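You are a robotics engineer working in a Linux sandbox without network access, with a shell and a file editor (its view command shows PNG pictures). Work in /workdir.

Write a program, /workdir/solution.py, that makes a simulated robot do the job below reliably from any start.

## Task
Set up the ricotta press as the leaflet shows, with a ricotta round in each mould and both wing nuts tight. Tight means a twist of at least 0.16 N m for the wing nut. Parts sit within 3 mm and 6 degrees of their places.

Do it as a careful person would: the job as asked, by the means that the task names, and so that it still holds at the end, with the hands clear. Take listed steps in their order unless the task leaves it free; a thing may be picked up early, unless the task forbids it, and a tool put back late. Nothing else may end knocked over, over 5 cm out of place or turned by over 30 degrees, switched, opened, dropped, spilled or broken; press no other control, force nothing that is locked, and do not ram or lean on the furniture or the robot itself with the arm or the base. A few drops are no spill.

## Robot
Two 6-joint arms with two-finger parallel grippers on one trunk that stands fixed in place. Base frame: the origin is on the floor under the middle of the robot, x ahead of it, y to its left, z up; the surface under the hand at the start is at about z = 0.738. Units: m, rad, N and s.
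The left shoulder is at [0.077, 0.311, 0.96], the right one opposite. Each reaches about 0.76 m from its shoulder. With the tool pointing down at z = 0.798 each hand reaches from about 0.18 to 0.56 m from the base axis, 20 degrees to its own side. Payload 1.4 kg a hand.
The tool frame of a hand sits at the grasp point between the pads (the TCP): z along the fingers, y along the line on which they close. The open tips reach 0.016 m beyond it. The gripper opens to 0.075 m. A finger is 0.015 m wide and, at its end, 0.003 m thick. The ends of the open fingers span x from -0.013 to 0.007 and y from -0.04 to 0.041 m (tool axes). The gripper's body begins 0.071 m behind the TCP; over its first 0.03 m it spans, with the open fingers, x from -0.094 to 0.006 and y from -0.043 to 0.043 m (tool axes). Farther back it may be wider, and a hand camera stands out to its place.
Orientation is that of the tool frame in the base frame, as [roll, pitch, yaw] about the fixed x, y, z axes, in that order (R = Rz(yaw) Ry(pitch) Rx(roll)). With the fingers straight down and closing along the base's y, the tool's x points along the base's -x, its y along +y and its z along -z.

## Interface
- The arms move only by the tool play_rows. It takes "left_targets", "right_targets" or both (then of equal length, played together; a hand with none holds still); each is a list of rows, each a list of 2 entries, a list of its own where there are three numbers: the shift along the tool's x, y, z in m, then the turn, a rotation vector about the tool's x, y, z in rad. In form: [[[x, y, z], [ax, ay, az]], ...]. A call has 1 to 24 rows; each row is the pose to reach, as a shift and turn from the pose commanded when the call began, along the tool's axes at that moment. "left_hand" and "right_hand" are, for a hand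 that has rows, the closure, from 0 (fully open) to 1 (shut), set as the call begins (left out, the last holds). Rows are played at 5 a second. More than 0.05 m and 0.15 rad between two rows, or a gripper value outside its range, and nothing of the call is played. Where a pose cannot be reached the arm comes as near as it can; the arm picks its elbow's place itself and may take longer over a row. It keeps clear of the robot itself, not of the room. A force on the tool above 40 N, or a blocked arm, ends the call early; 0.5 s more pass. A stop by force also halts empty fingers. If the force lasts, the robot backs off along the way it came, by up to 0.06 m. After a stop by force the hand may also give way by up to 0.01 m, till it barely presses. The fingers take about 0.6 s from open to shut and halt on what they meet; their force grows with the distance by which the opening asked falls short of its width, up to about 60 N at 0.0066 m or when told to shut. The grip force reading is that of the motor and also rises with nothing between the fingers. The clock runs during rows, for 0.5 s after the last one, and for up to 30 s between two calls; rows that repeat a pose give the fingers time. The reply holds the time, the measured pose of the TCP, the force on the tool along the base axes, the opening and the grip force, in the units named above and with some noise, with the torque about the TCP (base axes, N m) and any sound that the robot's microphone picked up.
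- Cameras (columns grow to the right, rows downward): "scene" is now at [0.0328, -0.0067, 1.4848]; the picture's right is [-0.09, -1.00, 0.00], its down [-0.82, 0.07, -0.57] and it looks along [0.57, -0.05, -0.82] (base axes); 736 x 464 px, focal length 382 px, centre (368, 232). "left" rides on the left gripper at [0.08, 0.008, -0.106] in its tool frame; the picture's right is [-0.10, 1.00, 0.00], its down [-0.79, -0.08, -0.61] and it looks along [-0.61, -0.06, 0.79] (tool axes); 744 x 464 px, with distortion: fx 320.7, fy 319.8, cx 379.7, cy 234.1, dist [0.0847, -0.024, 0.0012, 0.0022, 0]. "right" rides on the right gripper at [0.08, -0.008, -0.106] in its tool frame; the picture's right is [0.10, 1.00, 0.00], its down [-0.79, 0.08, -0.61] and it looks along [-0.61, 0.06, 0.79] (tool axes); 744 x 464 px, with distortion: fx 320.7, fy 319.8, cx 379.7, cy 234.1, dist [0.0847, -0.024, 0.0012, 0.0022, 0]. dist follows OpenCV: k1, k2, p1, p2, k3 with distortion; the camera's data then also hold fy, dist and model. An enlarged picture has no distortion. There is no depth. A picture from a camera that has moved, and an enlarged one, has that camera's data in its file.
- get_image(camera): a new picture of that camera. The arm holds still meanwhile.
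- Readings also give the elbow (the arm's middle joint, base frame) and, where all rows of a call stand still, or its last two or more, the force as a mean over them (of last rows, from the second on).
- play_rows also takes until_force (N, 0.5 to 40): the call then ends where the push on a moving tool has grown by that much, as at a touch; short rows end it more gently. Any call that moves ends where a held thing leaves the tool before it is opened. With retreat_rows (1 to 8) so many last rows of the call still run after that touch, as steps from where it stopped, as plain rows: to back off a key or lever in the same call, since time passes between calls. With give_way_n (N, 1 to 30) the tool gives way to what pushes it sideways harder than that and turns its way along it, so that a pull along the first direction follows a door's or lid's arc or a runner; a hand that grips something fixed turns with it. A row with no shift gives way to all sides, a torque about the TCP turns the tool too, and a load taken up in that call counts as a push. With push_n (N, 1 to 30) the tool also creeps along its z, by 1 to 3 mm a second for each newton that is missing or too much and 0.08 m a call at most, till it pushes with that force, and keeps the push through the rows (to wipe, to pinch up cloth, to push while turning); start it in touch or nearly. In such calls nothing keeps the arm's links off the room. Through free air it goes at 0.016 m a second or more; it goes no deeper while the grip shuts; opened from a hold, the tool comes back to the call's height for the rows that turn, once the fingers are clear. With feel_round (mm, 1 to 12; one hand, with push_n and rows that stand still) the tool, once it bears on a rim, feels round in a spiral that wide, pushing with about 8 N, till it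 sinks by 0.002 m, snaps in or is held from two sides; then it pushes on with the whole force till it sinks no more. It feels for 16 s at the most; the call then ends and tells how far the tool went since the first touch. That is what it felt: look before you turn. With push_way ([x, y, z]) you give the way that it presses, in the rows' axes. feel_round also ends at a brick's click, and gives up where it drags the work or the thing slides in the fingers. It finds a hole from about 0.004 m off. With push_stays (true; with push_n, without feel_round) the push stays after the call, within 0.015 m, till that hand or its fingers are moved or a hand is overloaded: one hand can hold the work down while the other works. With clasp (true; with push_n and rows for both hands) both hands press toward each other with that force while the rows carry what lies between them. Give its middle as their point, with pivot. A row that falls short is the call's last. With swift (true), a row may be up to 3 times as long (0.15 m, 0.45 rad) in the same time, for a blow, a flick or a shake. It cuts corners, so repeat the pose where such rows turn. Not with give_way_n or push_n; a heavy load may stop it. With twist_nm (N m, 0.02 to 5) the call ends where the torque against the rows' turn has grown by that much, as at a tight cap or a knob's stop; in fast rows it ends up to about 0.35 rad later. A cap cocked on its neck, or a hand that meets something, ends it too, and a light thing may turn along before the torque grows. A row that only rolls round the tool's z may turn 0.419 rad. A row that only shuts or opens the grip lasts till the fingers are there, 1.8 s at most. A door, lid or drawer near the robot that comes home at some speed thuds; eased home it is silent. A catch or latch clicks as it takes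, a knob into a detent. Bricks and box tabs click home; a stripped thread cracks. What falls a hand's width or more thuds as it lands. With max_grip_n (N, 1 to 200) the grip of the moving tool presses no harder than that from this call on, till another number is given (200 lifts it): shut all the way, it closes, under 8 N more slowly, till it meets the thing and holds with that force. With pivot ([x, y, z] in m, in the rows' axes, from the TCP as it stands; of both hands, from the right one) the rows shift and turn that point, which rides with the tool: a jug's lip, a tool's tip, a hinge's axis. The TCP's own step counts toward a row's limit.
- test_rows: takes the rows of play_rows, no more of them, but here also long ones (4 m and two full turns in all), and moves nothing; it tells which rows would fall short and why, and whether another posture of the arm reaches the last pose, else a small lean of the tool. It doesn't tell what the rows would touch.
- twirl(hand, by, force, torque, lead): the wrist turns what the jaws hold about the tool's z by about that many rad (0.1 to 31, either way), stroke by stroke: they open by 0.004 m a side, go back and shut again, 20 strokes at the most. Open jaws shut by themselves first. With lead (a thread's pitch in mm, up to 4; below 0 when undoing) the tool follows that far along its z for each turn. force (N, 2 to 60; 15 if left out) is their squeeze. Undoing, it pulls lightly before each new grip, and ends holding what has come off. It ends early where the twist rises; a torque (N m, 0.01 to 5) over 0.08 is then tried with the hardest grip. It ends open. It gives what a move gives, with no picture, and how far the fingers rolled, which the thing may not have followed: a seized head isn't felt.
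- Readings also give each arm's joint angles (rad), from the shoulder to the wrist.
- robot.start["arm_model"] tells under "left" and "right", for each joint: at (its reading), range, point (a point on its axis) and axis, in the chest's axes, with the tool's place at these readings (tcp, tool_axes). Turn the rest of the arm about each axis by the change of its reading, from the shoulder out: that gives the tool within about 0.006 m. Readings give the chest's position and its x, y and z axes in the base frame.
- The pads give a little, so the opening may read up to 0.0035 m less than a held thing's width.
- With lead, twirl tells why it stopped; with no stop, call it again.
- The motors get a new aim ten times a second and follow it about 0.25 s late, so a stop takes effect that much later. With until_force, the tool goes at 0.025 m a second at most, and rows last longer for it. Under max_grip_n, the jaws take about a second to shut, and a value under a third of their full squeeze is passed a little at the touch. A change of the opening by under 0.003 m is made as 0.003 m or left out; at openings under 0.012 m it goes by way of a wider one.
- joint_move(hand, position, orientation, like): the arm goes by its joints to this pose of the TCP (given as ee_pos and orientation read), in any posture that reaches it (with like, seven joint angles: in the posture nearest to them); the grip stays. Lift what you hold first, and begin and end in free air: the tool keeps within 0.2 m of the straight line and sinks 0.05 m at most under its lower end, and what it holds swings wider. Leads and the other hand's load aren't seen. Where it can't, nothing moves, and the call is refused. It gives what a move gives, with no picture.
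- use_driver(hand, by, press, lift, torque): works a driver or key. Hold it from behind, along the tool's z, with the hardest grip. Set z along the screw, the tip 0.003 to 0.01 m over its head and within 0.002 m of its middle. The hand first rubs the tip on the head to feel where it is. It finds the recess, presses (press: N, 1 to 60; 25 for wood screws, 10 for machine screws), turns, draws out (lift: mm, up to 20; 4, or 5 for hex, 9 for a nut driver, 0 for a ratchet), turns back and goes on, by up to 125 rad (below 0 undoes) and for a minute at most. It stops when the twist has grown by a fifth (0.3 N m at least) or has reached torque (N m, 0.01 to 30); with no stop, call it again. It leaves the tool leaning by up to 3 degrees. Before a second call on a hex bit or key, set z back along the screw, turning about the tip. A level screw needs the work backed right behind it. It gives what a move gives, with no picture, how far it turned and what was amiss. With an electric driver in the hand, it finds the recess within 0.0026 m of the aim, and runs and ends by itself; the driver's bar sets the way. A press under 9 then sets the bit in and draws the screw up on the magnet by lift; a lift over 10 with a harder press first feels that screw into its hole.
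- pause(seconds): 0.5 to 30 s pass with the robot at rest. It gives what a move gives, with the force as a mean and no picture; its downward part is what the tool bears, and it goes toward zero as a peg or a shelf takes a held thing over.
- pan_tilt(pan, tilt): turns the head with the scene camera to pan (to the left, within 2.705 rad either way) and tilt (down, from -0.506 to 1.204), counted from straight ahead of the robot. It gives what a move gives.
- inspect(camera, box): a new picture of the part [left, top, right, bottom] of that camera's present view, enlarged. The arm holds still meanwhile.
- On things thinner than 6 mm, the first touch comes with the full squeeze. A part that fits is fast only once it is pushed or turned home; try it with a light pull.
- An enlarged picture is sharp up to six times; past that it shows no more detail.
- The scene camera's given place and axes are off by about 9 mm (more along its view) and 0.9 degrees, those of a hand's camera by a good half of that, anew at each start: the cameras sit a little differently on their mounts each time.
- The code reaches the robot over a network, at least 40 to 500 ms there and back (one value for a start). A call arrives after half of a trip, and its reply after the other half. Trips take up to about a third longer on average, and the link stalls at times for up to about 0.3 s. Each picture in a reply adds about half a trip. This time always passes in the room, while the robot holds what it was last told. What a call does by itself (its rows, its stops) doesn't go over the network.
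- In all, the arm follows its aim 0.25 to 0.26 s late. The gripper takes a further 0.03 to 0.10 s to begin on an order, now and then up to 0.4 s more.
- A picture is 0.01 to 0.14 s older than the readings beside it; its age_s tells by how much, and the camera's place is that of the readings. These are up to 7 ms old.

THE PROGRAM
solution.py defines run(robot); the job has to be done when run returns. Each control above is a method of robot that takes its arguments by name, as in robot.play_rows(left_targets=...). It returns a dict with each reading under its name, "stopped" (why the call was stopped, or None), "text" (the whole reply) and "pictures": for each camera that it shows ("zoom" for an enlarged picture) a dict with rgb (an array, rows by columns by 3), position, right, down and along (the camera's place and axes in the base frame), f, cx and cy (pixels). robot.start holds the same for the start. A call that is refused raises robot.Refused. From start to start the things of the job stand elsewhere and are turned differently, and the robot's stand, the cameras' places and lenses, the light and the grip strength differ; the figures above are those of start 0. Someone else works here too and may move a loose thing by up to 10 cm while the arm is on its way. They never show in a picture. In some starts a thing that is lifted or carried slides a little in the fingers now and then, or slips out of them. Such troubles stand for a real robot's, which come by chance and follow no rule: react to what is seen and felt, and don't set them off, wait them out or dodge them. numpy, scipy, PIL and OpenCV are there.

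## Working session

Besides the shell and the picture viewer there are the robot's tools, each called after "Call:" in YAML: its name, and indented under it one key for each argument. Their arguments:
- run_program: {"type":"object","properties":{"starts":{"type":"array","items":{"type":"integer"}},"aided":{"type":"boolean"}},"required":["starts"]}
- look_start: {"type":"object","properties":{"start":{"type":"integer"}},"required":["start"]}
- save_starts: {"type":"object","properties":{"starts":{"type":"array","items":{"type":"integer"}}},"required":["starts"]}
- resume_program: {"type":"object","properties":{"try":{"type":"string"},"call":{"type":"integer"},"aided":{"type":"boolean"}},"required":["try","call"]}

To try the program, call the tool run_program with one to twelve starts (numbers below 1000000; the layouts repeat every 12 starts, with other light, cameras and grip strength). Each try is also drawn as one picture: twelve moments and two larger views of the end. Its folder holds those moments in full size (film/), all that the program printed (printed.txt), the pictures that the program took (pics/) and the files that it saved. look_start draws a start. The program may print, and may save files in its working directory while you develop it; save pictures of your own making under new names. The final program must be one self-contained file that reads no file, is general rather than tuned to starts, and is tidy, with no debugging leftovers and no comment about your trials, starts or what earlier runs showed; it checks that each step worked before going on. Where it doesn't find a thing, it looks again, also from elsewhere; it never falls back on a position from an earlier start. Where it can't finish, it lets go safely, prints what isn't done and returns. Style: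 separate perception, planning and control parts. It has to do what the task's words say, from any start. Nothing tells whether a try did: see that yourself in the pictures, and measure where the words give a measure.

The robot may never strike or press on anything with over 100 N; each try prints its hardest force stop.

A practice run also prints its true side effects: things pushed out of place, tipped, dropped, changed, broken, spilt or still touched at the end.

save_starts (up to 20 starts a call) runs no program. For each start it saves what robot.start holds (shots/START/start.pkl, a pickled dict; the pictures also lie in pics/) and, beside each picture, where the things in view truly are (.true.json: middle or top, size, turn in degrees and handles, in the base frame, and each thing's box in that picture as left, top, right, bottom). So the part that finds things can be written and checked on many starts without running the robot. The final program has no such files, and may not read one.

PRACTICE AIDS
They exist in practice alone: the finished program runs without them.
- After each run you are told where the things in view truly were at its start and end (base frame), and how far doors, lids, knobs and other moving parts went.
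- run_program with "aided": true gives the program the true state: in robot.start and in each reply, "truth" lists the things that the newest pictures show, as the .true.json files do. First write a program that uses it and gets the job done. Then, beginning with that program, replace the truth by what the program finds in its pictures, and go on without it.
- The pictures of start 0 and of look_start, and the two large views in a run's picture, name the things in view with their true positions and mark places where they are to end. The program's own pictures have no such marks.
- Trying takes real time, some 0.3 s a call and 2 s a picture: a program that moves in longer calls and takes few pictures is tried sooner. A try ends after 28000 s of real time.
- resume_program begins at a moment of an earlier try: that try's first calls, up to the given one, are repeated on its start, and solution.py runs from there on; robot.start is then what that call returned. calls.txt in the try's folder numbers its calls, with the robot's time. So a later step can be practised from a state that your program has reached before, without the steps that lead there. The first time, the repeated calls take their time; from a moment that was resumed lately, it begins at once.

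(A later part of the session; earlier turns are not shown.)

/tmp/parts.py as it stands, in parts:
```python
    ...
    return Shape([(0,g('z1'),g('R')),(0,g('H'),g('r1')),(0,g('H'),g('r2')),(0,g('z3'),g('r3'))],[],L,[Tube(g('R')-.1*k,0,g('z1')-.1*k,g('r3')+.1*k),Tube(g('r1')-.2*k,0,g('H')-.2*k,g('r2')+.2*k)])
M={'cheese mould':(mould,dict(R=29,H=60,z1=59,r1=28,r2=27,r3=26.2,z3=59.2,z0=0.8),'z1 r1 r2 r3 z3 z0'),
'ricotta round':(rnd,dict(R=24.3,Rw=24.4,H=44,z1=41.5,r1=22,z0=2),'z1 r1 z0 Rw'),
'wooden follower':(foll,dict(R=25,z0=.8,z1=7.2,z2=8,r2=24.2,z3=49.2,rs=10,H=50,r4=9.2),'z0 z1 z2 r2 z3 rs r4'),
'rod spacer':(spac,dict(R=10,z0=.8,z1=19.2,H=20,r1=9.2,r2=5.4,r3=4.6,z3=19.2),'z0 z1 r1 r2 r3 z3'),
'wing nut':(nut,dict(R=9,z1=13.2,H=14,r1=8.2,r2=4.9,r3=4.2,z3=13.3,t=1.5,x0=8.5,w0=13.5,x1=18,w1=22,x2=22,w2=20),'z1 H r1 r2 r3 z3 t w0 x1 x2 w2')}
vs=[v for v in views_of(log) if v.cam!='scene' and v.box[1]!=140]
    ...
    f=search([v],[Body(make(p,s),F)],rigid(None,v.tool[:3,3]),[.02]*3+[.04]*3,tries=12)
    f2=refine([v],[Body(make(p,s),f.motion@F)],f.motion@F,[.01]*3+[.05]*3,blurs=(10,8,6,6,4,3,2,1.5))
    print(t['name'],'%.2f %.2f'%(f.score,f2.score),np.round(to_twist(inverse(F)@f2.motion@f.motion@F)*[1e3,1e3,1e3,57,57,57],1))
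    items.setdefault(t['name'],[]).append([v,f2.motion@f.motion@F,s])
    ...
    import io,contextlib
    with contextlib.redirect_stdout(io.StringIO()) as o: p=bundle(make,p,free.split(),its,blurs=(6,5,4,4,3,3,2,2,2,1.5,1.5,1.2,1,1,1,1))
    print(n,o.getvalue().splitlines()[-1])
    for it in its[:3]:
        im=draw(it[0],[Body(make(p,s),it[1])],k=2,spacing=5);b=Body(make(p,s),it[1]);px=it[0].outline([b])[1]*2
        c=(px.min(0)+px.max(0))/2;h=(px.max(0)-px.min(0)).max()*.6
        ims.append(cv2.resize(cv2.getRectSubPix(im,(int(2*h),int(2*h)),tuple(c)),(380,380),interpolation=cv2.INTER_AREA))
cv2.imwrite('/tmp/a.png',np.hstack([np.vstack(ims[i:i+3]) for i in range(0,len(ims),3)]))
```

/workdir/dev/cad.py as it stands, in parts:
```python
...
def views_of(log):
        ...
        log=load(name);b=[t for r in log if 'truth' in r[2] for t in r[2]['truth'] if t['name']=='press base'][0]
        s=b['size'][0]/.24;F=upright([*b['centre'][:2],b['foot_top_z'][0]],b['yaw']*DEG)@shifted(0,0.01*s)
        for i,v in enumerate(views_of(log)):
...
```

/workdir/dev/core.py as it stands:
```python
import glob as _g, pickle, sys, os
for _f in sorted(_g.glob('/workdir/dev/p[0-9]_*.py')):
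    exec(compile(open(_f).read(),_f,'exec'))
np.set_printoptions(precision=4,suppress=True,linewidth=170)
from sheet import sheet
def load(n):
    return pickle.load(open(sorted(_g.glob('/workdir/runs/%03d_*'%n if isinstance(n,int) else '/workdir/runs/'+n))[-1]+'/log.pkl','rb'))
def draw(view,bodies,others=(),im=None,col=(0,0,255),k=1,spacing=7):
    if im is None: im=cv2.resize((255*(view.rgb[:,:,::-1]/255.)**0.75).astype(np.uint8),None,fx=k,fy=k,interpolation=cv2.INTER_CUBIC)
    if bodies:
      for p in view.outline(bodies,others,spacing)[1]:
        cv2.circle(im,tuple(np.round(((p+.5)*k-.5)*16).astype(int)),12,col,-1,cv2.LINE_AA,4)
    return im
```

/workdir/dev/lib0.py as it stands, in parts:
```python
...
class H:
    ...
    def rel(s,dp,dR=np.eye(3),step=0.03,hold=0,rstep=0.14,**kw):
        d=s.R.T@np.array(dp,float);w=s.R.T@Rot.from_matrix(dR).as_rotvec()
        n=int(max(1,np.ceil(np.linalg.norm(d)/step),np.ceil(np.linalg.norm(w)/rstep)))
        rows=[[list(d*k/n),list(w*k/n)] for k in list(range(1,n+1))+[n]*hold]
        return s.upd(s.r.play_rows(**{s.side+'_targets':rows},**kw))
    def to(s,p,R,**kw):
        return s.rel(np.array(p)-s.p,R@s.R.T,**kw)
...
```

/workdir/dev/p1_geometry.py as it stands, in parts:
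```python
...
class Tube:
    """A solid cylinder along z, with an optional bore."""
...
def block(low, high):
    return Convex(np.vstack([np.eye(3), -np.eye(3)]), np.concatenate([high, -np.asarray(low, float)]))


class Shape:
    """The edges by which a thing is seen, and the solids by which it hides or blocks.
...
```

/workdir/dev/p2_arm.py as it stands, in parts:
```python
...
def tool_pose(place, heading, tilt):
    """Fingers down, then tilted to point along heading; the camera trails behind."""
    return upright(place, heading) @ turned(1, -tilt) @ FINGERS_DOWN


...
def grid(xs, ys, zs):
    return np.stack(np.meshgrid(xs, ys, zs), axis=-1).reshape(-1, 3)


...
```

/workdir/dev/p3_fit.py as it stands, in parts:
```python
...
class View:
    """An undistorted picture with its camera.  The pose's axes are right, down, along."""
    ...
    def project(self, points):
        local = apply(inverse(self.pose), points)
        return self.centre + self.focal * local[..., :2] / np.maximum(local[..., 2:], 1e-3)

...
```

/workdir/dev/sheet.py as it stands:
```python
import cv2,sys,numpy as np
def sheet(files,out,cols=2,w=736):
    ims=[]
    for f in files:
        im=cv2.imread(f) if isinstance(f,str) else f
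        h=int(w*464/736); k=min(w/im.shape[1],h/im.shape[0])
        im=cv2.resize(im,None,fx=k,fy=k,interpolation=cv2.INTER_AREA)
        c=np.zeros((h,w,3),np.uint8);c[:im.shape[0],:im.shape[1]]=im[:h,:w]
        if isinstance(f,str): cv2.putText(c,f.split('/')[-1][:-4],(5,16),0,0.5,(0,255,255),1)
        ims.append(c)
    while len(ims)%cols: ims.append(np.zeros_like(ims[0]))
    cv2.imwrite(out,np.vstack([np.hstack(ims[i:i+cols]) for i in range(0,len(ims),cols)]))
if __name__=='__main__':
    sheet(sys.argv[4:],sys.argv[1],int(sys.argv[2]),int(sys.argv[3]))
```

View /tmp/a.png

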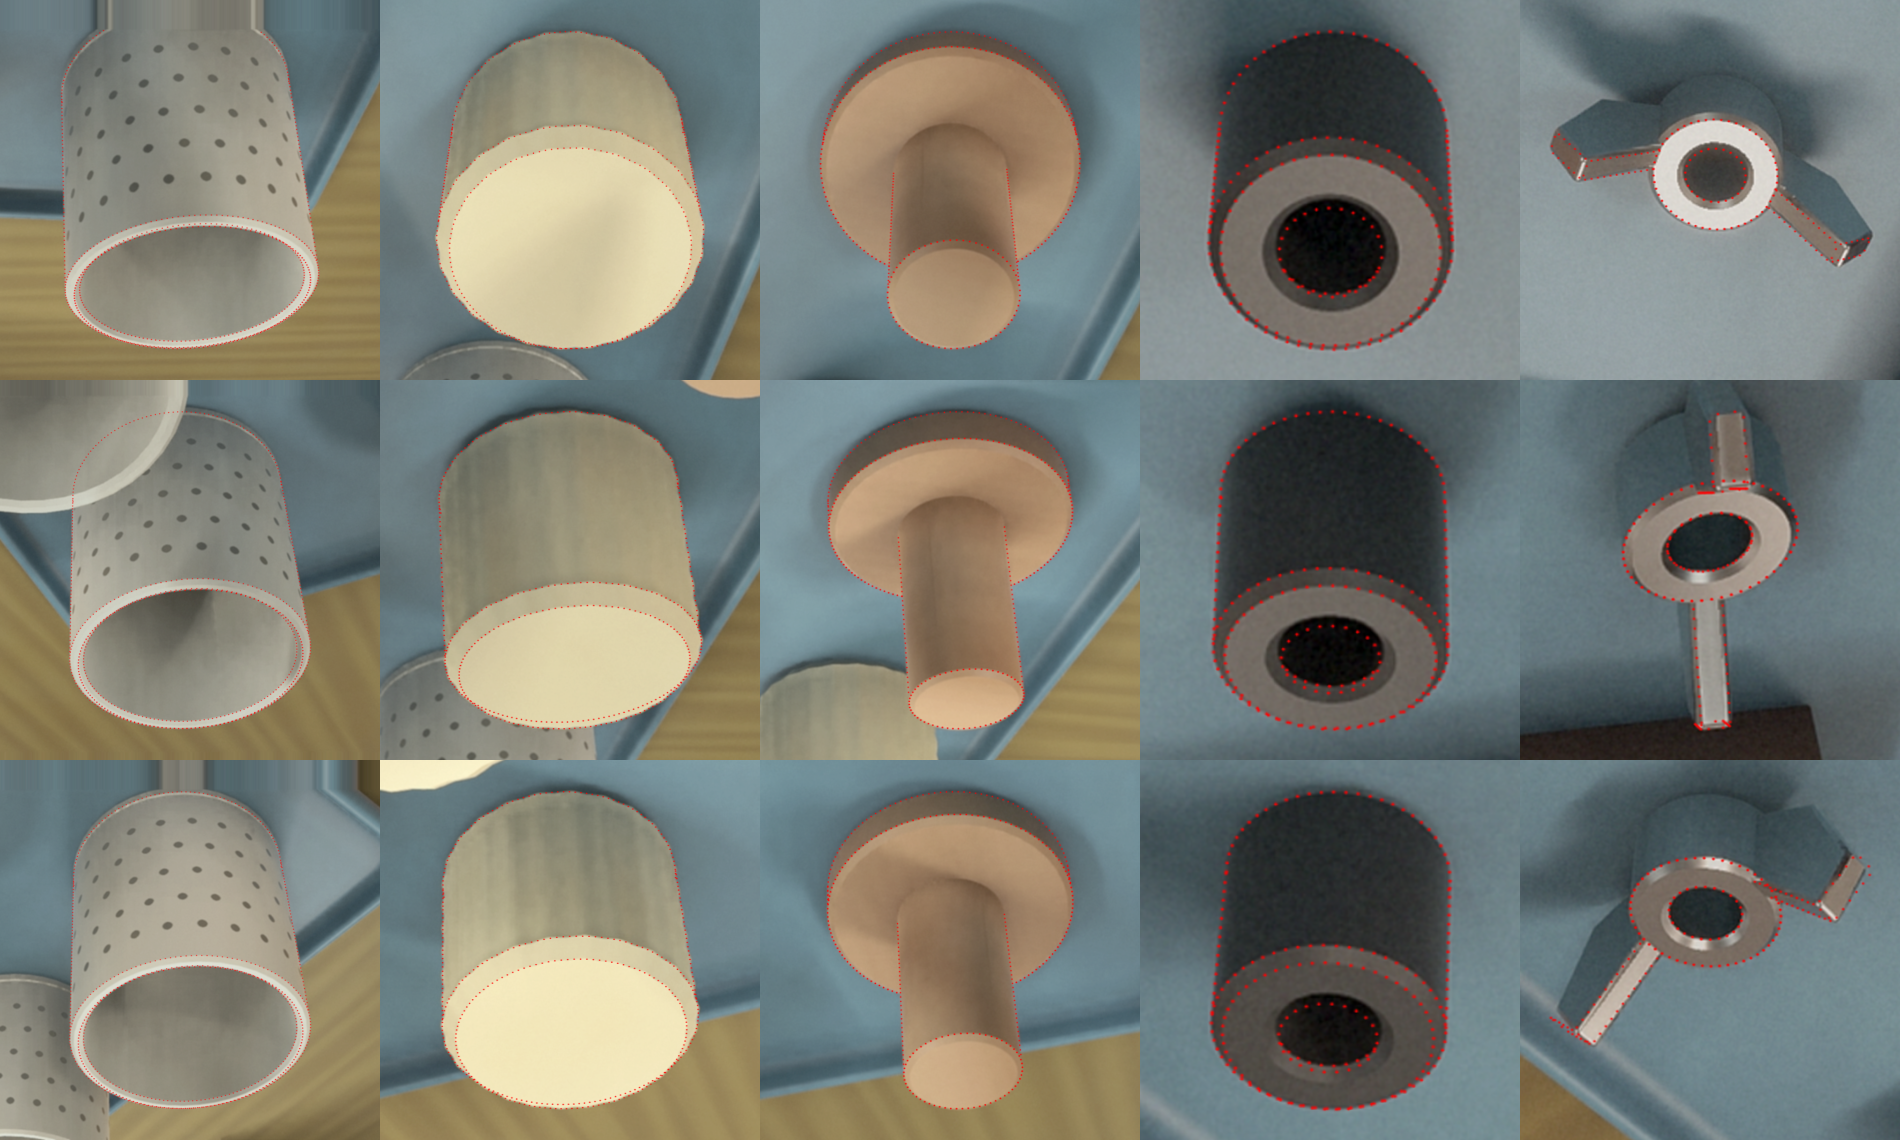

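```bash
cd /workdir/dev && python - <<'EOF'
src=open('/tmp/parts.py').read()
src=src.replace("z1=59,r1=28,r2=27,r3=26.2,z3=59.2,z0=0.8","z1=59,r1=28,r2=27,r3=26,z3=59,z0=1.5")
src=src.replace("R=24.3,Rw=24.4,H=44,z1=41.5,r1=22,z0=2","R=24.3,Rw=24.3,H=44,z1=41.1,r1=21.7,z0=2.9")
src=src.replace("z0=.8,z1=7.2,z2=8,r2=24.2,z3=49.2,rs=10,H=50,r4=9.2","z0=1,z1=7.6,z2=8.6,r2=24,z3=49,rs=10.9,H=50,r4=10")
src=src.replace("z0=.8,z1=19.2,H=20,r1=9.2,r2=5.4,r3=4.6,z3=19.2","z0=.8,z1=19,H=20,r1=9,r2=5.5,r3=4.5,z3=19")
src=src.replace("z1=13.2,H=14,r1=8.2,r2=4.9,r3=4.2,z3=13.3,t=1.5,x0=8.5,w0=13.5,x1=18,w1=22,x2=22,w2=20","z1=11.2,H=12,r1=8.2,r2=5,r3=4.2,z3=11.2,t=1.55,x0=8.5,w0=12,x1=18,w1=22,x2=22,w2=17.5")
src=src.replace("blurs=(6,5,4,4,3,3,2,2,2,1.5,1.5,1.2,1,1,1,1)","blurs=(2,2,1.5,1.5,1.5,1.2,1.2,1,1,1,1,1,1,1,1,1,1)").replace("    print(t['name'],'%.2f","    0 and print(t['name'],'%.2f")
src=src.replace("blurs=(10,8,6,6,4,3,2,1.5)","blurs=(4,3,3,2,2,1.5,1.5,1,1)")
src=src.replace("for it in its[:3]:","for it in its[:3]*(n in('wing nut','wooden follower','cheese mould')):").replace("(380,380)","(420,420)")
open('/tmp/parts.py','w').write(src)
EOF
python /tmp/parts.py
```

```text
cheese mould blur 1 score 0.686 z1=59.19 r1=28.07 r2=26.65 r3=25.78 z3=59.08 z0=1.16
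ricotta round blur 1 score 0.615 z1=41.04 r1=21.78 z0=2.84 Rw=24.27
wooden follower blur 1 score 0.647 z0=1.21 z1=7.77 z2=9.20 r2=23.86 z3=48.98 rs=10.91 r4=9.97
rod spacer blur 1 score 0.785 z0=0.48 z1=18.90 r1=9.02 r2=5.48 r3=4.50 z3=18.89
wing nut blur 1 score 0.686 z1=11.42 H=12.36 r1=8.24 r2=5.13 r3=4.40 z3=11.38 t=1.78 w0=12.54 x1=17.89 x2=22.20 w2=16.17
```

View /tmp/a.png

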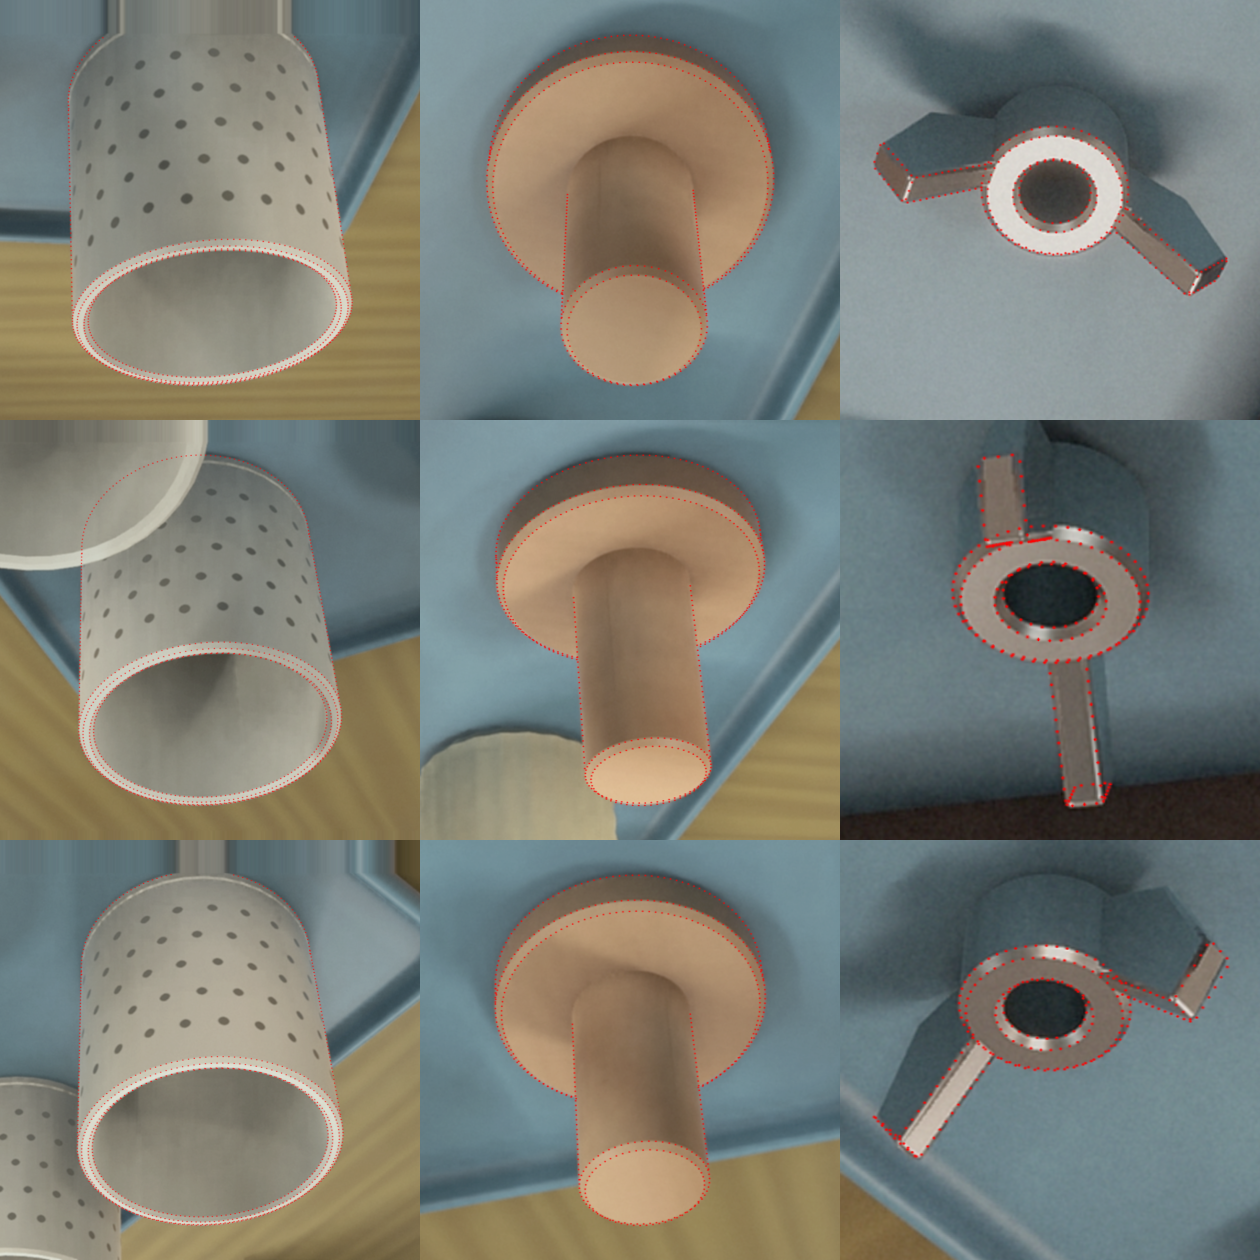

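```bash
cd /workdir/dev && cat > p4_shapes.py <<'EOF'

# ----------------------------------------------------------------------------
# Perception: the shapes of the parts.  Sizes are in millimetres at scale 1.
# ----------------------------------------------------------------------------
RING_X, ROD_X, ROD_TOP, DRIP_FLOOR = 40.85, 102.0, 174.0, 25.0
HEIGHT = {"mould": 60.0, "round": 44.0, "follower": 50.0, "bar": 16.0, "spacer": 20.0, "nut": 12.0}
WIDTH = {"mould": 58.0, "round": 48.6, "follower": 21.8, "bar": 32.0, "spacer": 20.0, "nut": 18.0}
TRAY_FLOOR, TRAY_RIM = 4 * MM, 12 * MM


def rectangle(x, y, z):
    return [(x, y, z), (-x, y, z), (-x, -y, z), (x, -y, z), (x, y, z)]


def scaled_shape(scale, circles=(), walls=(), lines=(), tubes=(), blocks=()):
    k = scale * MM
    return Shape(k * np.array(circles), k * np.array(walls), [k * np.array(line) for line in lines],
                 [Tube(*(k * np.array(tube))) for tube in tubes] + [block(*(k * np.array(b))) for b in blocks])


def part_shapes(scale):
    ends = (-1, 1)
    rings = [(25, 30), (25, 34.27), (29.9, 30.55), (30.2, 34), (31.6, 31.35), (31.6, 32.9)]
    wing = [(8.5, 12.4), (17.9, 22), (22, 16.5)]
    return {
        "press": scaled_shape(
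            scale, [(e * RING_X, z, r) for e in ends for z, r in rings],
            lines=[[(e * x, y, 31) for x, y in ((12, b), (a, b), (a, -b), (12, -b))]
                   for e in ends for a, b in ((85, 52.8), (83.2, 50.6))],
            tubes=[(33.4, 0, 31, 31.15, e * RING_X) for e in ends], blocks=[((-120, -68, 0), (120, 68, 20))]),
        "rod": scaled_shape(
            scale, [(0, 0, 3.08)], [(0, 3.95, -24, -1.5)], tubes=[(3.85, -ROD_TOP, -1.2)]),
        "mould": scaled_shape(
            scale, [(0, 1.1, 29), (0, 59.15, 29), (0, 60, 28.1), (0, 60, 26.65), (0, 59.1, 25.8)],
            [(0, 29, 3, 57)], tubes=[(28.85, 0, 59, 25.95)]),
        "round": scaled_shape(
            scale, [(0, 2.85, 24.3), (0, 41.05, 24.3), (0, 44, 21.8)], [(0, 24.3, 4, 40)],
            tubes=[(24, 0, 40.9), (21.4, 0, 43.7)]),
        "follower": scaled_shape(
            scale, [(0, 1.2, 25), (0, 7.8, 25), (0, 9.1, 23.9), (0, 49, 10.9), (0, 50, 10)],
            [(0, 10.9, 12, 48), (0, 25, 1, 8)], tubes=[(24.85, 0, 7.7), (10.8, 0, 48.9)]),
        "bar": scaled_shape(
            scale, [(e * ROD_X, 16, 4.75) for e in ends],
            lines=[rectangle(116, 16, 0), rectangle(116, 16, 16)]
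            + [[(x, y, 0), (x, y, 16)] for x in (-116, 116) for y in (-16, 16)],
            blocks=[((-115.9, -15.9, 0.1), (115.9, 15.9, 15.9))]),
        "spacer": scaled_shape(
            scale, [(0, 0.7, 10), (0, 18.95, 10), (0, 20, 9), (0, 20, 5.5), (0, 18.95, 4.5)], [(0, 10, 1, 19)],
            tubes=[(9.9, 0, 18.85, 4.6), (8.8, 0, 19.8, 5.7)]),
        "nut": scaled_shape(
            scale, [(0, 11.2, 9), (0, 12, 8.2), (0, 12, 5.1), (0, 11.2, 4.35)],
            lines=[[(e * x, y, z) for x, z in wing] for e in ends for y in (-1.75, 1.75)]
            + [[(e * x, -1.75, z), (e * x, 1.75, z)] for e in ends for x, z in wing[1:]],
            tubes=[(8.9, 0, 11.1, 4.45), (8, 0, 11.8, 5.3)],
            blocks=[((e * 17 - 3, -1.6, 8), (e * 17 + 3, 1.6, 17)) for e in ends]),
    }
EOF
cat > dbg.py <<'EOF'
import pickle
class Rec:
    def __init__(s,robot):
        s._r=robot;s.start=robot.start;s.Refused=robot.Refused;s.log=[('start',{},robot.start)]
    def __getattr__(s,n):
        def f(**kw):
            r=getattr(s._r,n)(**kw);s.log.append((n,kw,r));return r
        return f
    def save(s): pickle.dump(s.log,open('log.pkl','wb'))
EOF
cat > ../solution.py <<'EOF'
import sys; sys.path.insert(0,'/workdir/dev')
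from core import *
from lib0 import Rec,H
def run(robot):
    robot=Rec(robot)
    try: main(robot)
    finally: robot.save()
def main(robot):
    L=H(robot,'left');R=H(robot,'right')
    for h in (L,R):
        sg=SIDES[h.side];T=tool_pose([0.2,0.5*sg,1.0],-25*DEG*sg,10*DEG)
        h.to(T[:3,3],T[:3,:3]);h.to(T[:3,3],T[:3,:3])
        for cl in (0,0.5,0.75,1.0):
            h.rel([0,0,0],hold=3,**{h.side+'_hand':cl})
            robot.inspect(camera=h.side,box=[220,140,540,340])
    robot.pan_tilt(pan=0,tilt=1.0)
    P=robot.get_image(camera='scene')['pictures']['scene']
    v=View(P)
    for y0,y1 in ((0.0,0.55),(-0.3,0.3),(-0.55,0.0),(-0.58,0.58)):
        px=v.project(grid([0.27,0.74],[y0,y1],[0.74,0.8]));lo,hi=px.min(0),px.max(0)
        robot.inspect(camera='scene',box=[float(x) for x in (*lo,*hi)])
EOF
```

```text
(no output)
```

Call:
run_program:
  starts: [0,1,2,3,4,5,6,7,8,9,10,11]
  aided: true

```text
start 0: the program ran to its end; ended at 30 s after 26 calls; force stops 0; side effects: none; picture: runs/009_start0/film.png
truly, at the start (base frame, m): press base middle [0.494, -0.077, 0.819], turned 61.0 degrees; cheese mould middle [0.64, 0.278, 0.77], turned -85.0 degrees; ricotta round middle [0.544, 0.269, 0.762], turned -85.0 degrees; wooden follower middle [0.448, 0.26, 0.765], turned -85.0 degrees; rod spacer middle [0.513, -0.392, 0.751], turned -99.0 degrees; cheese mould middle [0.648, 0.193, 0.77], turned -85.0 degrees; ricotta round middle [0.552, 0.184, 0.762], turned -85.0 degrees; wooden follower middle [0.455, 0.175, 0.765], turned -85.0 degrees; rod spacer middle [0.576, -0.402, 0.751], turned -99.0 degrees; pressing bar middle [0.489, -0.322, 0.75], turned -9.0 degrees; wing nut middle [0.445, -0.381, 0.752], turned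 -99.0 degrees; wing nut middle [0.381, -0.372, 0.752], turned -99.0 degrees; press bar tray middle [0.483, -0.357, 0.744], turned -99.0 degrees; curd tray middle [0.548, 0.227, 0.744], turned -85.0 degrees
truly, at the end (base frame, m): press base middle [0.494, -0.077, 0.819], turned 61.0 degrees; cheese mould middle [0.64, 0.278, 0.77], turned -85.0 degrees; ricotta round middle [0.544, 0.269, 0.762], turned -85.0 degrees; wooden follower middle [0.448, 0.26, 0.765], turned -85.0 degrees; rod spacer middle [0.513, -0.392, 0.751], turned -99.0 degrees; cheese mould middle [0.648, 0.193, 0.77], turned -85.0 degrees; ricotta round middle [0.552, 0.184, 0.762], turned -85.0 degrees; wooden follower middle [0.455, 0.175, 0.765], turned -85.0 degrees; rod spacer middle [0.576, -0.402, 0.751], turned -99.0 degrees; pressing bar middle [0.489, -0.322, 0.75], turned -9.0 degrees; wing nut middle [0.445, -0.381, 0.752], turned -99.0 degrees; wing nut middle [0.381, -0.372, 0.752], turned -99.0 degrees; press bar tray middle [0.483, -0.357, 0.744], turned -99.0 degrees

start 1: the program ran to its end; ended at 26 s after 26 calls; force stops 0; side effects: none; picture: runs/009_start1/film.png
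truly, at the start (base frame, m): press base middle [0.501, 0.029, 0.833], turned -78.0 degrees; cheese mould middle [0.606, 0.34, 0.777], turned -90.0 degrees; ricotta round middle [0.507, 0.34, 0.768], turned -90.0 degrees; wooden follower middle [0.408, 0.34, 0.772], turned -90.0 degrees; rod spacer middle [0.499, -0.281, 0.755], turned -106.0 degrees; cheese mould middle [0.606, 0.247, 0.777], turned -90.0 degrees; ricotta round middle [0.507, 0.247, 0.768], turned -90.0 degrees; wooden follower middle [0.408, 0.247, 0.772], turned -90.0 degrees; rod spacer middle [0.563, -0.299, 0.755], turned -106.0 degrees; pressing bar middle [0.481, -0.21, 0.753], turned -16.0 degrees; wing nut middle [0.43, -0.261, 0.757], turned -106.0 degrees; wing nut middle [0.366, -0.242, 0.757], turned -106.0 degrees; press bar tray middle [0.472, -0.243, 0.747], turned -106.0 degrees; curd tray middle [0.507, 0.293, 0.747], turned -90.0 degrees
truly, at the end (base frame, m): press base middle [0.501, 0.029, 0.833], turned -78.0 degrees; cheese mould middle [0.606, 0.34, 0.777], turned -90.0 degrees; ricotta round middle [0.507, 0.34, 0.768], turned -90.0 degrees; wooden follower middle [0.408, 0.34, 0.772], turned -90.0 degrees; rod spacer middle [0.499, -0.281, 0.755], turned -106.0 degrees; cheese mould middle [0.606, 0.247, 0.777], turned -90.0 degrees; ricotta round middle [0.507, 0.247, 0.768], turned -90.0 degrees; wooden follower middle [0.408, 0.247, 0.772], turned -90.0 degrees; rod spacer middle [0.563, -0.299, 0.755], turned -106.0 degrees; pressing bar middle [0.481, -0.21, 0.753], turned -16.0 degrees; wing nut middle [0.43, -0.261, 0.757], turned -106.0 degrees; wing nut middle [0.366, -0.242, 0.757], turned -106.0 degrees; press bar tray middle [0.472, -0.243, 0.747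], turned -106.0 degrees; curd tray middle [0.507, 0.293, 0.747], turned -90.0 degrees

start 2: the program ran to its end; ended at 21 s after 26 calls; force stops 0; side effects: none; picture: runs/009_start2/film.png
truly, at the start (base frame, m): press base middle [0.535, -0.015, 0.839], turned 149.0 degrees; cheese mould middle [0.667, 0.278, 0.782], turned -110.0 degrees; ricotta round middle [0.573, 0.313, 0.773], turned -110.0 degrees; wooden follower middle [0.479, 0.348, 0.776], turned -110.0 degrees; rod spacer middle [0.558, -0.307, 0.76], turned -86.0 degrees; cheese mould middle [0.637, 0.197, 0.782], turned -110.0 degrees; ricotta round middle [0.543, 0.232, 0.773], turned -110.0 degrees; wooden follower middle [0.449, 0.267, 0.776], turned -110.0 degrees; rod spacer middle [0.622, -0.302, 0.76], turned -86.0 degrees; pressing bar middle [0.518, -0.242, 0.758], turned 4.0 degrees; wing nut middle [0.488, -0.311, 0.761], turned -86.0 degrees; wing nut middle [0.424, -0.316, 0.761], turned -86.0 degrees; press bar tray middle [0.521, -0.278, 0.752], turned -86.0 degrees; curd tray middle [0.558, 0.273, 0.752], turned -110.0 degrees
truly, at the end (base frame, m): press base middle [0.535, -0.015, 0.839], turned 149.0 degrees; cheese mould middle [0.667, 0.278, 0.782], turned -110.0 degrees; ricotta round middle [0.573, 0.313, 0.773], turned -110.0 degrees; wooden follower middle [0.479, 0.348, 0.776], turned -110.0 degrees; rod spacer middle [0.558, -0.307, 0.76], turned -86.0 degrees; cheese mould middle [0.637, 0.197, 0.782], turned -110.0 degrees; ricotta round middle [0.543, 0.232, 0.773], turned -110.0 degrees; wooden follower middle [0.449, 0.267, 0.776], turned -110.0 degrees; rod spacer middle [0.622, -0.302, 0.76], turned -86.0 degrees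; pressing bar middle [0.518, -0.242, 0.758], turned 4.0 degrees; wing nut middle [0.488, -0.311, 0.761], turned -86.0 degrees; wing nut middle [0.424, -0.316, 0.761], turned -86.0 degrees

start 3: the program ran to its end; ended at 30 s after 26 calls; force stops 0; side effects: none; picture: runs/009_start3/film.png
truly, at the start (base frame, m): press base middle [0.453, 0.01, 0.836], turned 71.0 degrees; cheese mould middle [0.581, 0.341, 0.778], turned -103.0 degrees; ricotta round middle [0.491, 0.362, 0.77], turned -103.0 degrees; wooden follower middle [0.401, 0.382, 0.773], turned -103.0 degrees; rod spacer middle [0.474, -0.283, 0.757], turned -102.0 degrees; cheese mould middle [0.562, 0.254, 0.778], turned -103.0 degrees; ricotta round middle [0.471, 0.274, 0.77], turned -103.0 degrees; wooden follower middle [0.381, 0.295, 0.773], turned -103.0 degrees; rod spacer middle [0.542, -0.298, 0.757], turned -102.0 degrees; pressing bar middle [0.451, -0.214, 0.755], turned -12.0 degrees; wing nut middle [0.401, -0.267, 0.758], turned -102.0 degrees; wing nut middle [0.334, -0.252, 0.758], turned -102.0 degrees; press bar tray middle [0.444, -0.247, 0.748], turned -102.0 degrees; curd tray middle [0.481, 0.318, 0.748], turned -103.0 degrees
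truly, at the end (base frame, m): press base middle [0.453, 0.01, 0.836], turned 71.0 degrees; cheese mould middle [0.581, 0.341, 0.778], turned -103.0 degrees; ricotta round middle [0.491, 0.362, 0.77], turned -103.0 degrees; wooden follower middle [0.401, 0.382, 0.773], turned -103.0 degrees; rod spacer middle [0.474, -0.283, 0.757], turned -102.0 degrees; cheese mould middle [0.562, 0.254, 0.778], turned -103.0 degrees; ricotta round middle [0.471, 0.274, 0.77], turned -103.0 degrees; wooden follower middle [0.381, 0.295, 0.773], turned -103.0 degrees; rod spacer middle [0.542, -0.298, 0.757], turned -102.0 degrees; pressing bar middle [0.451, -0.214, 0.755], turned -12.0 degrees; wing nut middle [0.401, -0.267, 0.758], turned -102.0 degrees; wing nut middle [0.334, -0.252, 0.758], turned -102.0 degrees; curd tray middle [0.481, 0.318, 0.748], turned -103.0 degrees; press bar tray middle [0.444, -0.247, 0.748], turned -102.0 degrees

start 4: the program ran to its end; ended at 24 s after 26 calls; force stops 0; side effects: none; picture: runs/009_start4/film.png
truly, at the start (base frame, m): press base middle [0.509, 0.125, 0.836], turned -51.0 degrees; cheese mould middle [0.58, 0.46, 0.783], turned -99.0 degrees; ricotta round middle [0.49, 0.475, 0.774], turned -99.0 degrees; wooden follower middle [0.4, 0.489, 0.777], turned -99.0 degrees; rod spacer middle [0.579, -0.171, 0.762], turned -84.0 degrees; cheese mould middle [0.564, 0.367, 0.783], turned -99.0 degrees; ricotta round middle [0.475, 0.382, 0.774], turned -99.0 degrees; wooden follower middle [0.385, 0.397, 0.777], turned -99.0 degrees; rod spacer middle [0.647, -0.164, 0.762], turned -84.0 degrees; pressing bar middle [0.536, -0.107, 0.76], turned 6.0 degrees; wing nut middle [0.505, -0.178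, 0.763], turned -84.0 degrees; wing nut middle [0.437, -0.185, 0.763], turned -84.0 degrees; curd tray middle [0.482, 0.428, 0.754], turned -99.0 degrees; press bar tray middle [0.539, -0.143, 0.754], turned -84.0 degrees
truly, at the end (base frame, m): press base middle [0.509, 0.125, 0.836], turned -51.0 degrees; cheese mould middle [0.58, 0.46, 0.783], turned -99.0 degrees; ricotta round middle [0.49, 0.475, 0.774], turned -99.0 degrees; wooden follower middle [0.4, 0.489, 0.777], turned -99.0 degrees; rod spacer middle [0.579, -0.171, 0.762], turned -84.0 degrees; cheese mould middle [0.564, 0.367, 0.783], turned -99.0 degrees; ricotta round middle [0.475, 0.382, 0.774], turned -99.0 degrees; wooden follower middle [0.385, 0.397, 0.777], turned -99.0 degrees; rod spacer middle [0.647, -0.164, 0.762], turned -84.0 degrees; pressing bar middle [0.536, -0.107, 0.76], turned 6.0 degrees; wing nut middle [0.505, -0.178, 0.763], turned -84.0 degrees; wing nut middle [0.437, -0.185, 0.763], turned -84.0 degrees; curd tray middle [0.482, 0.428, 0.754], turned -99.0 degrees

start 5: the program ran to its end; ended at 22 s after 26 calls; force stops 0; side effects: none; picture: runs/009_start5/film.png
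truly, at the start (base frame, m): press base middle [0.471, 0.001, 0.816], turned 20.0 degrees; cheese mould middle [0.628, 0.295, 0.765], turned -90.0 degrees; ricotta round middle [0.536, 0.295, 0.757], turned -90.0 degrees; wooden follower middle [0.445, 0.294, 0.76], turned -90.0 degrees; rod spacer middle [0.502, -0.299, 0.746], turned -90.0 degrees; cheese mould middle [0.628, 0.196, 0.765], turned -90.0 degrees; ricotta round middle [0.536, 0.196, 0.757], turned -90.0 degrees; wooden follower middle [0.445, 0.196, 0.76], turned -90.0 degrees; rod spacer middle [0.567, -0.298, 0.746], turned -90.0 degrees; pressing bar middle [0.466, -0.237, 0.744], turned 0.0 degrees; wing nut middle [0.432, -0.299, 0.747], turned -90.0 degrees; wing nut middle [0.367, -0.299, 0.747], turned -90.0 degrees; press bar tray middle [0.467, -0.27, 0.738], turned -90.0 degrees; curd tray middle [0.536, 0.245, 0.738], turned -90.0 degrees
truly, at the end (base frame, m): press base middle [0.471, 0.001, 0.816], turned 20.0 degrees; cheese mould middle [0.628, 0.295, 0.765], turned -90.0 degrees; ricotta round middle [0.536, 0.295, 0.757], turned -90.0 degrees; wooden follower middle [0.445, 0.294, 0.76], turned -90.0 degrees; rod spacer middle [0.502, -0.299, 0.746], turned -90.0 degrees; cheese mould middle [0.628, 0.196, 0.765], turned -90.0 degrees; ricotta round middle [0.536, 0.196, 0.757], turned -90.0 degrees; wooden follower middle [0.445, 0.196, 0.76], turned -90.0 degrees; rod spacer middle [0.567, -0.298, 0.746], turned -90.0 degrees; pressing bar middle [0.466, -0.237, 0.744], turned 0.0 degrees; wing nut middle [0.432, -0.299, 0.747], turned -90.0 degrees; wing nut middle [0.367, -0.299, 0.747], turned -90.0 degrees; press bar tray middle [0.467, -0.27, 0.738], turned -90.0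 degrees

start 6: the program ran to its end; ended at 26 s after 26 calls; force stops 0; side effects: none; picture: runs/009_start6/film.png
truly, at the start (base frame, m): press base middle [0.493, -0.075, 0.827], turned -102.0 degrees; cheese mould middle [0.623, 0.221, 0.771], turned -94.0 degrees; ricotta round middle [0.528, 0.228, 0.763], turned -94.0 degrees; wooden follower middle [0.433, 0.234, 0.766], turned -94.0 degrees; rod spacer middle [0.505, -0.389, 0.75], turned -92.0 degrees; cheese mould middle [0.616, 0.129, 0.771], turned -94.0 degrees; ricotta round middle [0.521, 0.135, 0.763], turned -94.0 degrees; wooden follower middle [0.426, 0.142, 0.766], turned -94.0 degrees; rod spacer middle [0.569, -0.391, 0.75], turned -92.0 degrees; pressing bar middle [0.473, -0.326, 0.748], turned -2.0 degrees; wing nut middle [0.436, -0.386, 0.751], turned -92.0 degrees; wing nut middle [0.372, -0.384, 0.751], turned -92.0 degrees; press bar tray middle [0.472, -0.359, 0.742], turned -92.0 degrees; curd tray middle [0.525, 0.182, 0.742], turned -94.0 degrees
truly, at the end (base frame, m): press base middle [0.493, -0.075, 0.827], turned -102.0 degrees; cheese mould middle [0.623, 0.221, 0.771], turned -94.0 degrees; ricotta round middle [0.528, 0.228, 0.763], turned -94.0 degrees; wooden follower middle [0.433, 0.234, 0.766], turned -94.0 degrees; rod spacer middle [0.505, -0.389, 0.75], turned -92.0 degrees; cheese mould middle [0.616, 0.129, 0.771], turned -94.0 degrees; ricotta round middle [0.521, 0.135, 0.763], turned -94.0 degrees; wooden follower middle [0.426, 0.142, 0.766], turned -94.0 degrees; rod spacer middle [0.569, -0.391, 0.75], turned -92.0 degrees; pressing bar middle [0.473, -0.326, 0.748], turned -2.0 degrees; wing nut middle [0.436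, -0.386, 0.751], turned -92.0 degrees; wing nut middle [0.372, -0.384, 0.751], turned -92.0 degrees; press bar tray middle [0.472, -0.359, 0.742], turned -92.0 degrees

start 7: the program ran to its end; ended at 22 s after 26 calls; force stops 0; side effects: none; picture: runs/009_start7/film.png
truly, at the start (base frame, m): press base middle [0.447, -0.099, 0.825], turned 166.0 degrees; cheese mould middle [0.572, 0.218, 0.768], turned -92.0 degrees; ricotta round middle [0.477, 0.221, 0.76], turned -92.0 degrees; wooden follower middle [0.383, 0.225, 0.763], turned -92.0 degrees; rod spacer middle [0.456, -0.381, 0.747], turned -90.0 degrees; cheese mould middle [0.569, 0.13, 0.768], turned -92.0 degrees; ricotta round middle [0.474, 0.134, 0.76], turned -92.0 degrees; wooden follower middle [0.38, 0.137, 0.763], turned -92.0 degrees; rod spacer middle [0.523, -0.381, 0.747], turned -90.0 degrees; pressing bar middle [0.42, -0.313, 0.745], turned 0.0 degrees; wing nut middle [0.384, -0.381, 0.748], turned -90.0 degrees; wing nut middle [0.317, -0.382, 0.748], turned -90.0 degrees; curd tray middle [0.476, 0.178, 0.738], turned -92.0 degrees; press bar tray middle [0.42, -0.35, 0.739], turned -90.0 degrees
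truly, at the end (base frame, m): press base middle [0.447, -0.099, 0.825], turned 166.0 degrees; cheese mould middle [0.572, 0.218, 0.768], turned -92.0 degrees; ricotta round middle [0.477, 0.221, 0.76], turned -92.0 degrees; wooden follower middle [0.383, 0.225, 0.763], turned -92.0 degrees; rod spacer middle [0.456, -0.381, 0.747], turned -90.0 degrees; cheese mould middle [0.569, 0.13, 0.768], turned -92.0 degrees; ricotta round middle [0.474, 0.134, 0.76], turned -92.0 degrees; wooden follower middle [0.38, 0.137, 0.763], turned -92.0 degrees; rod spacer middle [0.523, -0.381, 0.747], turned -90.0 degrees; pressing bar middle [0.42, -0.313, 0.745], turned 0.0 degrees; wing nut middle [0.384, -0.381, 0.748], turned -90.0 degrees; wing nut middle [0.317, -0.382, 0.748], turned -90.0 degrees; press bar tray middle [0.42, -0.35, 0.739], turned -90.0 degrees

start 8: the program ran to its end; ended at 23 s after 26 calls; force stops 0; side effects: none; picture: runs/009_start8/film.png
truly, at the start (base frame, m): press base middle [0.488, -0.076, 0.839], turned 92.0 degrees; cheese mould middle [0.613, 0.244, 0.782], turned -95.0 degrees; ricotta round middle [0.521, 0.251, 0.774], turned -95.0 degrees; wooden follower middle [0.429, 0.258, 0.777], turned -95.0 degrees; rod spacer middle [0.484, -0.383, 0.762], turned -86.0 degrees; cheese mould middle [0.605, 0.147, 0.782], turned -95.0 degrees; ricotta round middle [0.513, 0.154, 0.774], turned -95.0 degrees; wooden follower middle [0.421, 0.161, 0.777], turned -95.0 degrees; rod spacer middle [0.549, -0.378, 0.762], turned -86.0 degrees; pressing bar middle [0.444, -0.324, 0.76], turned 4.0 degrees; wing nut middle [0.414, -0.388, 0.763], turned -86.0 degrees; wing nut middle [0.349, -0.392, 0.763],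 turned -86.0 degrees; press bar tray middle [0.447, -0.357, 0.753], turned -86.0 degrees; curd tray middle [0.517, 0.202, 0.753], turned -95.0 degrees
truly, at the end (base frame, m): press base middle [0.488, -0.076, 0.839], turned 92.0 degrees; cheese mould middle [0.613, 0.244, 0.782], turned -95.0 degrees; ricotta round middle [0.521, 0.251, 0.774], turned -95.0 degrees; wooden follower middle [0.429, 0.258, 0.777], turned -95.0 degrees; rod spacer middle [0.484, -0.383, 0.762], turned -86.0 degrees; cheese mould middle [0.605, 0.147, 0.782], turned -95.0 degrees; ricotta round middle [0.513, 0.154, 0.774], turned -95.0 degrees; wooden follower middle [0.421, 0.161, 0.777], turned -95.0 degrees; rod spacer middle [0.549, -0.378, 0.762], turned -86.0 degrees; pressing bar middle [0.444, -0.324, 0.76], turned 4.0 degrees; wing nut middle [0.414, -0.388, 0.763], turned -86.0 degrees; wing nut middle [0.349, -0.392, 0.763], turned -86.0 degrees; press bar tray middle [0.447, -0.357, 0.753], turned -86.0 degrees

start 9: the program ran to its end; ended at 31 s after 26 calls; force stops 0; side effects: none; picture: runs/009_start9/film.png
truly, at the start (base frame, m): press base middle [0.482, -0.056, 0.842], turned -96.0 degrees; cheese mould middle [0.574, 0.279, 0.785], turned -91.0 degrees; ricotta round middle [0.475, 0.282, 0.777], turned -91.0 degrees; wooden follower middle [0.376, 0.284, 0.78], turned -91.0 degrees; rod spacer middle [0.509, -0.331, 0.764], turned -98.0 degrees; cheese mould middle [0.572, 0.187, 0.785], turned -91.0 degrees; ricotta round middle [0.473, 0.189, 0.777], turned -91.0 degrees; wooden follower middle [0.374, 0.191, 0.78], turned -91.0 degrees; rod spacer middle [0.572, -0.34, 0.764], turned -98.0 degrees; pressing bar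 middle [0.483, -0.263, 0.762], turned -8.0 degrees; wing nut middle [0.44, -0.322, 0.765], turned -98.0 degrees; wing nut middle [0.376, -0.313, 0.765], turned -98.0 degrees; curd tray middle [0.474, 0.235, 0.755], turned -91.0 degrees; press bar tray middle [0.478, -0.297, 0.756], turned -98.0 degrees
truly, at the end (base frame, m): press base middle [0.482, -0.056, 0.842], turned -96.0 degrees; cheese mould middle [0.574, 0.279, 0.785], turned -91.0 degrees; ricotta round middle [0.475, 0.282, 0.777], turned -91.0 degrees; wooden follower middle [0.376, 0.284, 0.78], turned -91.0 degrees; rod spacer middle [0.509, -0.331, 0.764], turned -98.0 degrees; cheese mould middle [0.572, 0.187, 0.785], turned -91.0 degrees; ricotta round middle [0.473, 0.189, 0.777], turned -91.0 degrees; wooden follower middle [0.374, 0.191, 0.78], turned -91.0 degrees; rod spacer middle [0.572, -0.34, 0.764], turned -98.0 degrees; pressing bar middle [0.483, -0.263, 0.762], turned -8.0 degrees; wing nut middle [0.44, -0.322, 0.765], turned -98.0 degrees; wing nut middle [0.376, -0.313, 0.765], turned -98.0 degrees; press bar tray middle [0.478, -0.297, 0.756], turned -98.0 degrees

start 10: the program ran to its end; ended at 29 s after 26 calls; force stops 0; side effects: none; picture: runs/009_start10/film.png
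truly, at the start (base frame, m): press base middle [0.471, 0.014, 0.818], turned -62.0 degrees; cheese mould middle [0.525, 0.372, 0.766], turned -86.0 degrees; ricotta round middle [0.434, 0.366, 0.758], turned -86.0 degrees; wooden follower middle [0.343, 0.359, 0.761], turned -86.0 degrees; rod spacer middle [0.522, -0.281, 0.746], turned -89.0 degrees; cheese mould middle [0.532, 0.276, 0.766], turned -86.0 degrees; ricotta round middle [0.441, 0.27, 0.758], turned -86.0 degrees; wooden follower middle [0.35, 0.263, 0.761], turned -86.0 degrees; rod spacer middle [0.59, -0.279, 0.746], turned -89.0 degrees; pressing bar middle [0.483, -0.217, 0.744], turned 1.0 degrees; wing nut middle [0.448, -0.282, 0.747], turned -89.0 degrees; wing nut middle [0.379, -0.284, 0.747], turned -89.0 degrees; curd tray middle [0.438, 0.318, 0.739], turned -86.0 degrees; press bar tray middle [0.484, -0.252, 0.738], turned -89.0 degrees; leaflet middle [0.75, 0.1, 0.865], turned -80.0 degrees
truly, at the end (base frame, m): press base middle [0.471, 0.014, 0.818], turned -62.0 degrees; cheese mould middle [0.525, 0.372, 0.766], turned -86.0 degrees; ricotta round middle [0.434, 0.366, 0.758], turned -86.0 degrees; wooden follower middle [0.343, 0.359, 0.761], turned -86.0 degrees; rod spacer middle [0.522, -0.281, 0.746], turned -89.0 degrees; cheese mould middle [0.532, 0.276, 0.766], turned -86.0 degrees; ricotta round middle [0.441, 0.27, 0.758], turned -86.0 degrees; wooden follower middle [0.35, 0.263, 0.761], turned -86.0 degrees; rod spacer middle [0.59, -0.279, 0.746], turned -89.0 degrees; pressing bar middle [0.483, -0.217, 0.744], turned 1.0 degrees; wing nut middle [0.448, -0.282, 0.747], turned -89.0 degrees; wing nut middle [0.379, -0.284, 0.747], turned -89.0 degrees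; curd tray middle [0.438, 0.318, 0.739], turned -86.0 degrees

start 11: the program ran to its end; ended at 28 s after 26 calls; force stops 0; side effects: none; picture: runs/009_start11/film.png
truly, at the start (base frame, m): press base middle [0.566, -0.177, 0.833], turned -102.0 degrees; cheese mould middle [0.608, 0.149, 0.775], turned -107.0 degrees; ricotta round middle [0.516, 0.177, 0.766], turned -107.0 degrees; wooden follower middle [0.424, 0.205, 0.769], turned -107.0 degrees; rod spacer middle [0.485, -0.447, 0.753], turned -94.0 degrees; cheese mould middle [0.583, 0.065, 0.775], turned -107.0 degrees; ricotta round middle [0.491, 0.093, 0.766], turned -107.0 degrees; wooden follower middle [0.399, 0.12, 0.769], turned -107.0 degrees; rod spacer middle [0.545, -0.452, 0.753], turned -94.0 degrees; pressing bar middle [0.458, -0.38, 0.751], turned -4.0 degrees; wing nut middle [0.42, -0.442, 0.754], turned -94.0 degrees; wing nut middle [0.36, -0.438, 0.754], turned -94.0 degrees; press bar tray middle [0.455, -0.415, 0.744], turned -94.0 degrees; curd tray middle [0.503, 0.135, 0.744], turned -107.0 degrees
truly, at the end (base frame, m): press base middle [0.566, -0.177, 0.833], turned -102.0 degrees; cheese mould middle [0.608, 0.149, 0.775], turned -107.0 degrees; ricotta round middle [0.516, 0.177, 0.766], turned -107.0 degrees; wooden follower middle [0.424, 0.205, 0.769], turned -107.0 degrees; rod spacer middle [0.485, -0.447, 0.753], turned -94.0 degrees; cheese mould middle [0.583, 0.065, 0.775], turned -107.0 degrees; ricotta round middle [0.491, 0.093, 0.766], turned -107.0 degrees; wooden follower middle [0.399, 0.12, 0.769], turned -107.0 degrees; rod spacer middle [0.545, -0.452, 0.753], turned -94.0 degrees; pressing bar middle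 [0.458, -0.38, 0.751], turned -4.0 degrees; wing nut middle [0.42, -0.442, 0.754], turned -94.0 degrees; wing nut middle [0.36, -0.438, 0.754], turned -94.0 degrees; press bar tray middle [0.455, -0.415, 0.744], turned -94.0 degrees
```

```bash
cd /workdir && python - <<'EOF'
import sys; sys.path.insert(0,'/workdir/dev')
from cad import *
ims=[]
for n in range(12):
    log=load('009_start%d'%n)
    v=View([r for c,k,r in log if c=='get_image'][0]['pictures']['scene'])
    z0=[t for r in log if 'truth' in r[2] for t in r[2]['truth'] if t['name']=='press base'][0]['foot_top_z'][0]
    X,Y=np.meshgrid(np.linspace(0.85,0.15,300),np.linspace(0.72,-0.72,617),indexing='ij')
    px=v.project(np.stack([X,Y,0*X+z0],-1)).astype(np.float32)
    im=cv2.remap(v.rgb[:,:,::-1].copy(),px[...,0],px[...,1],cv2.INTER_LINEAR)
    for x in (0.3,0.4): r=int((0.85-x)/0.7*299);cv2.line(im,(0,r),(40,r),(0,255,255),1);cv2.line(im,(290,r),(326,r),(0,255,255),1)
    cv2.putText(im,str(n),(5,20),0,.7,(0,255,255),2)
    ims.append(im)
    if n==0: print([(v.cam,v.size,round(v.focal)) for v in views_of(log)])
cv2.imwrite('/tmp/a.png',np.vstack([np.hstack(ims[i:i+3]) for i in range(0,12,3)]))
EOF
```

```text
[('left', array([744, 462]), 744), ('left', array([744, 462]), 744), ('left', array([744, 462]), 744), ('left', array([744, 462]), 744), ('right', array([744, 462]), 744), ('right', array([744, 462]), 744), ('right', array([744, 462]), 744), ('right', array([744, 462]), 744), ('scene', array([736, 464]), 920), ('scene', array([736, 464]), 863), ('scene', array([736, 464]), 921), ('scene', array([736, 464]), 446)]
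```

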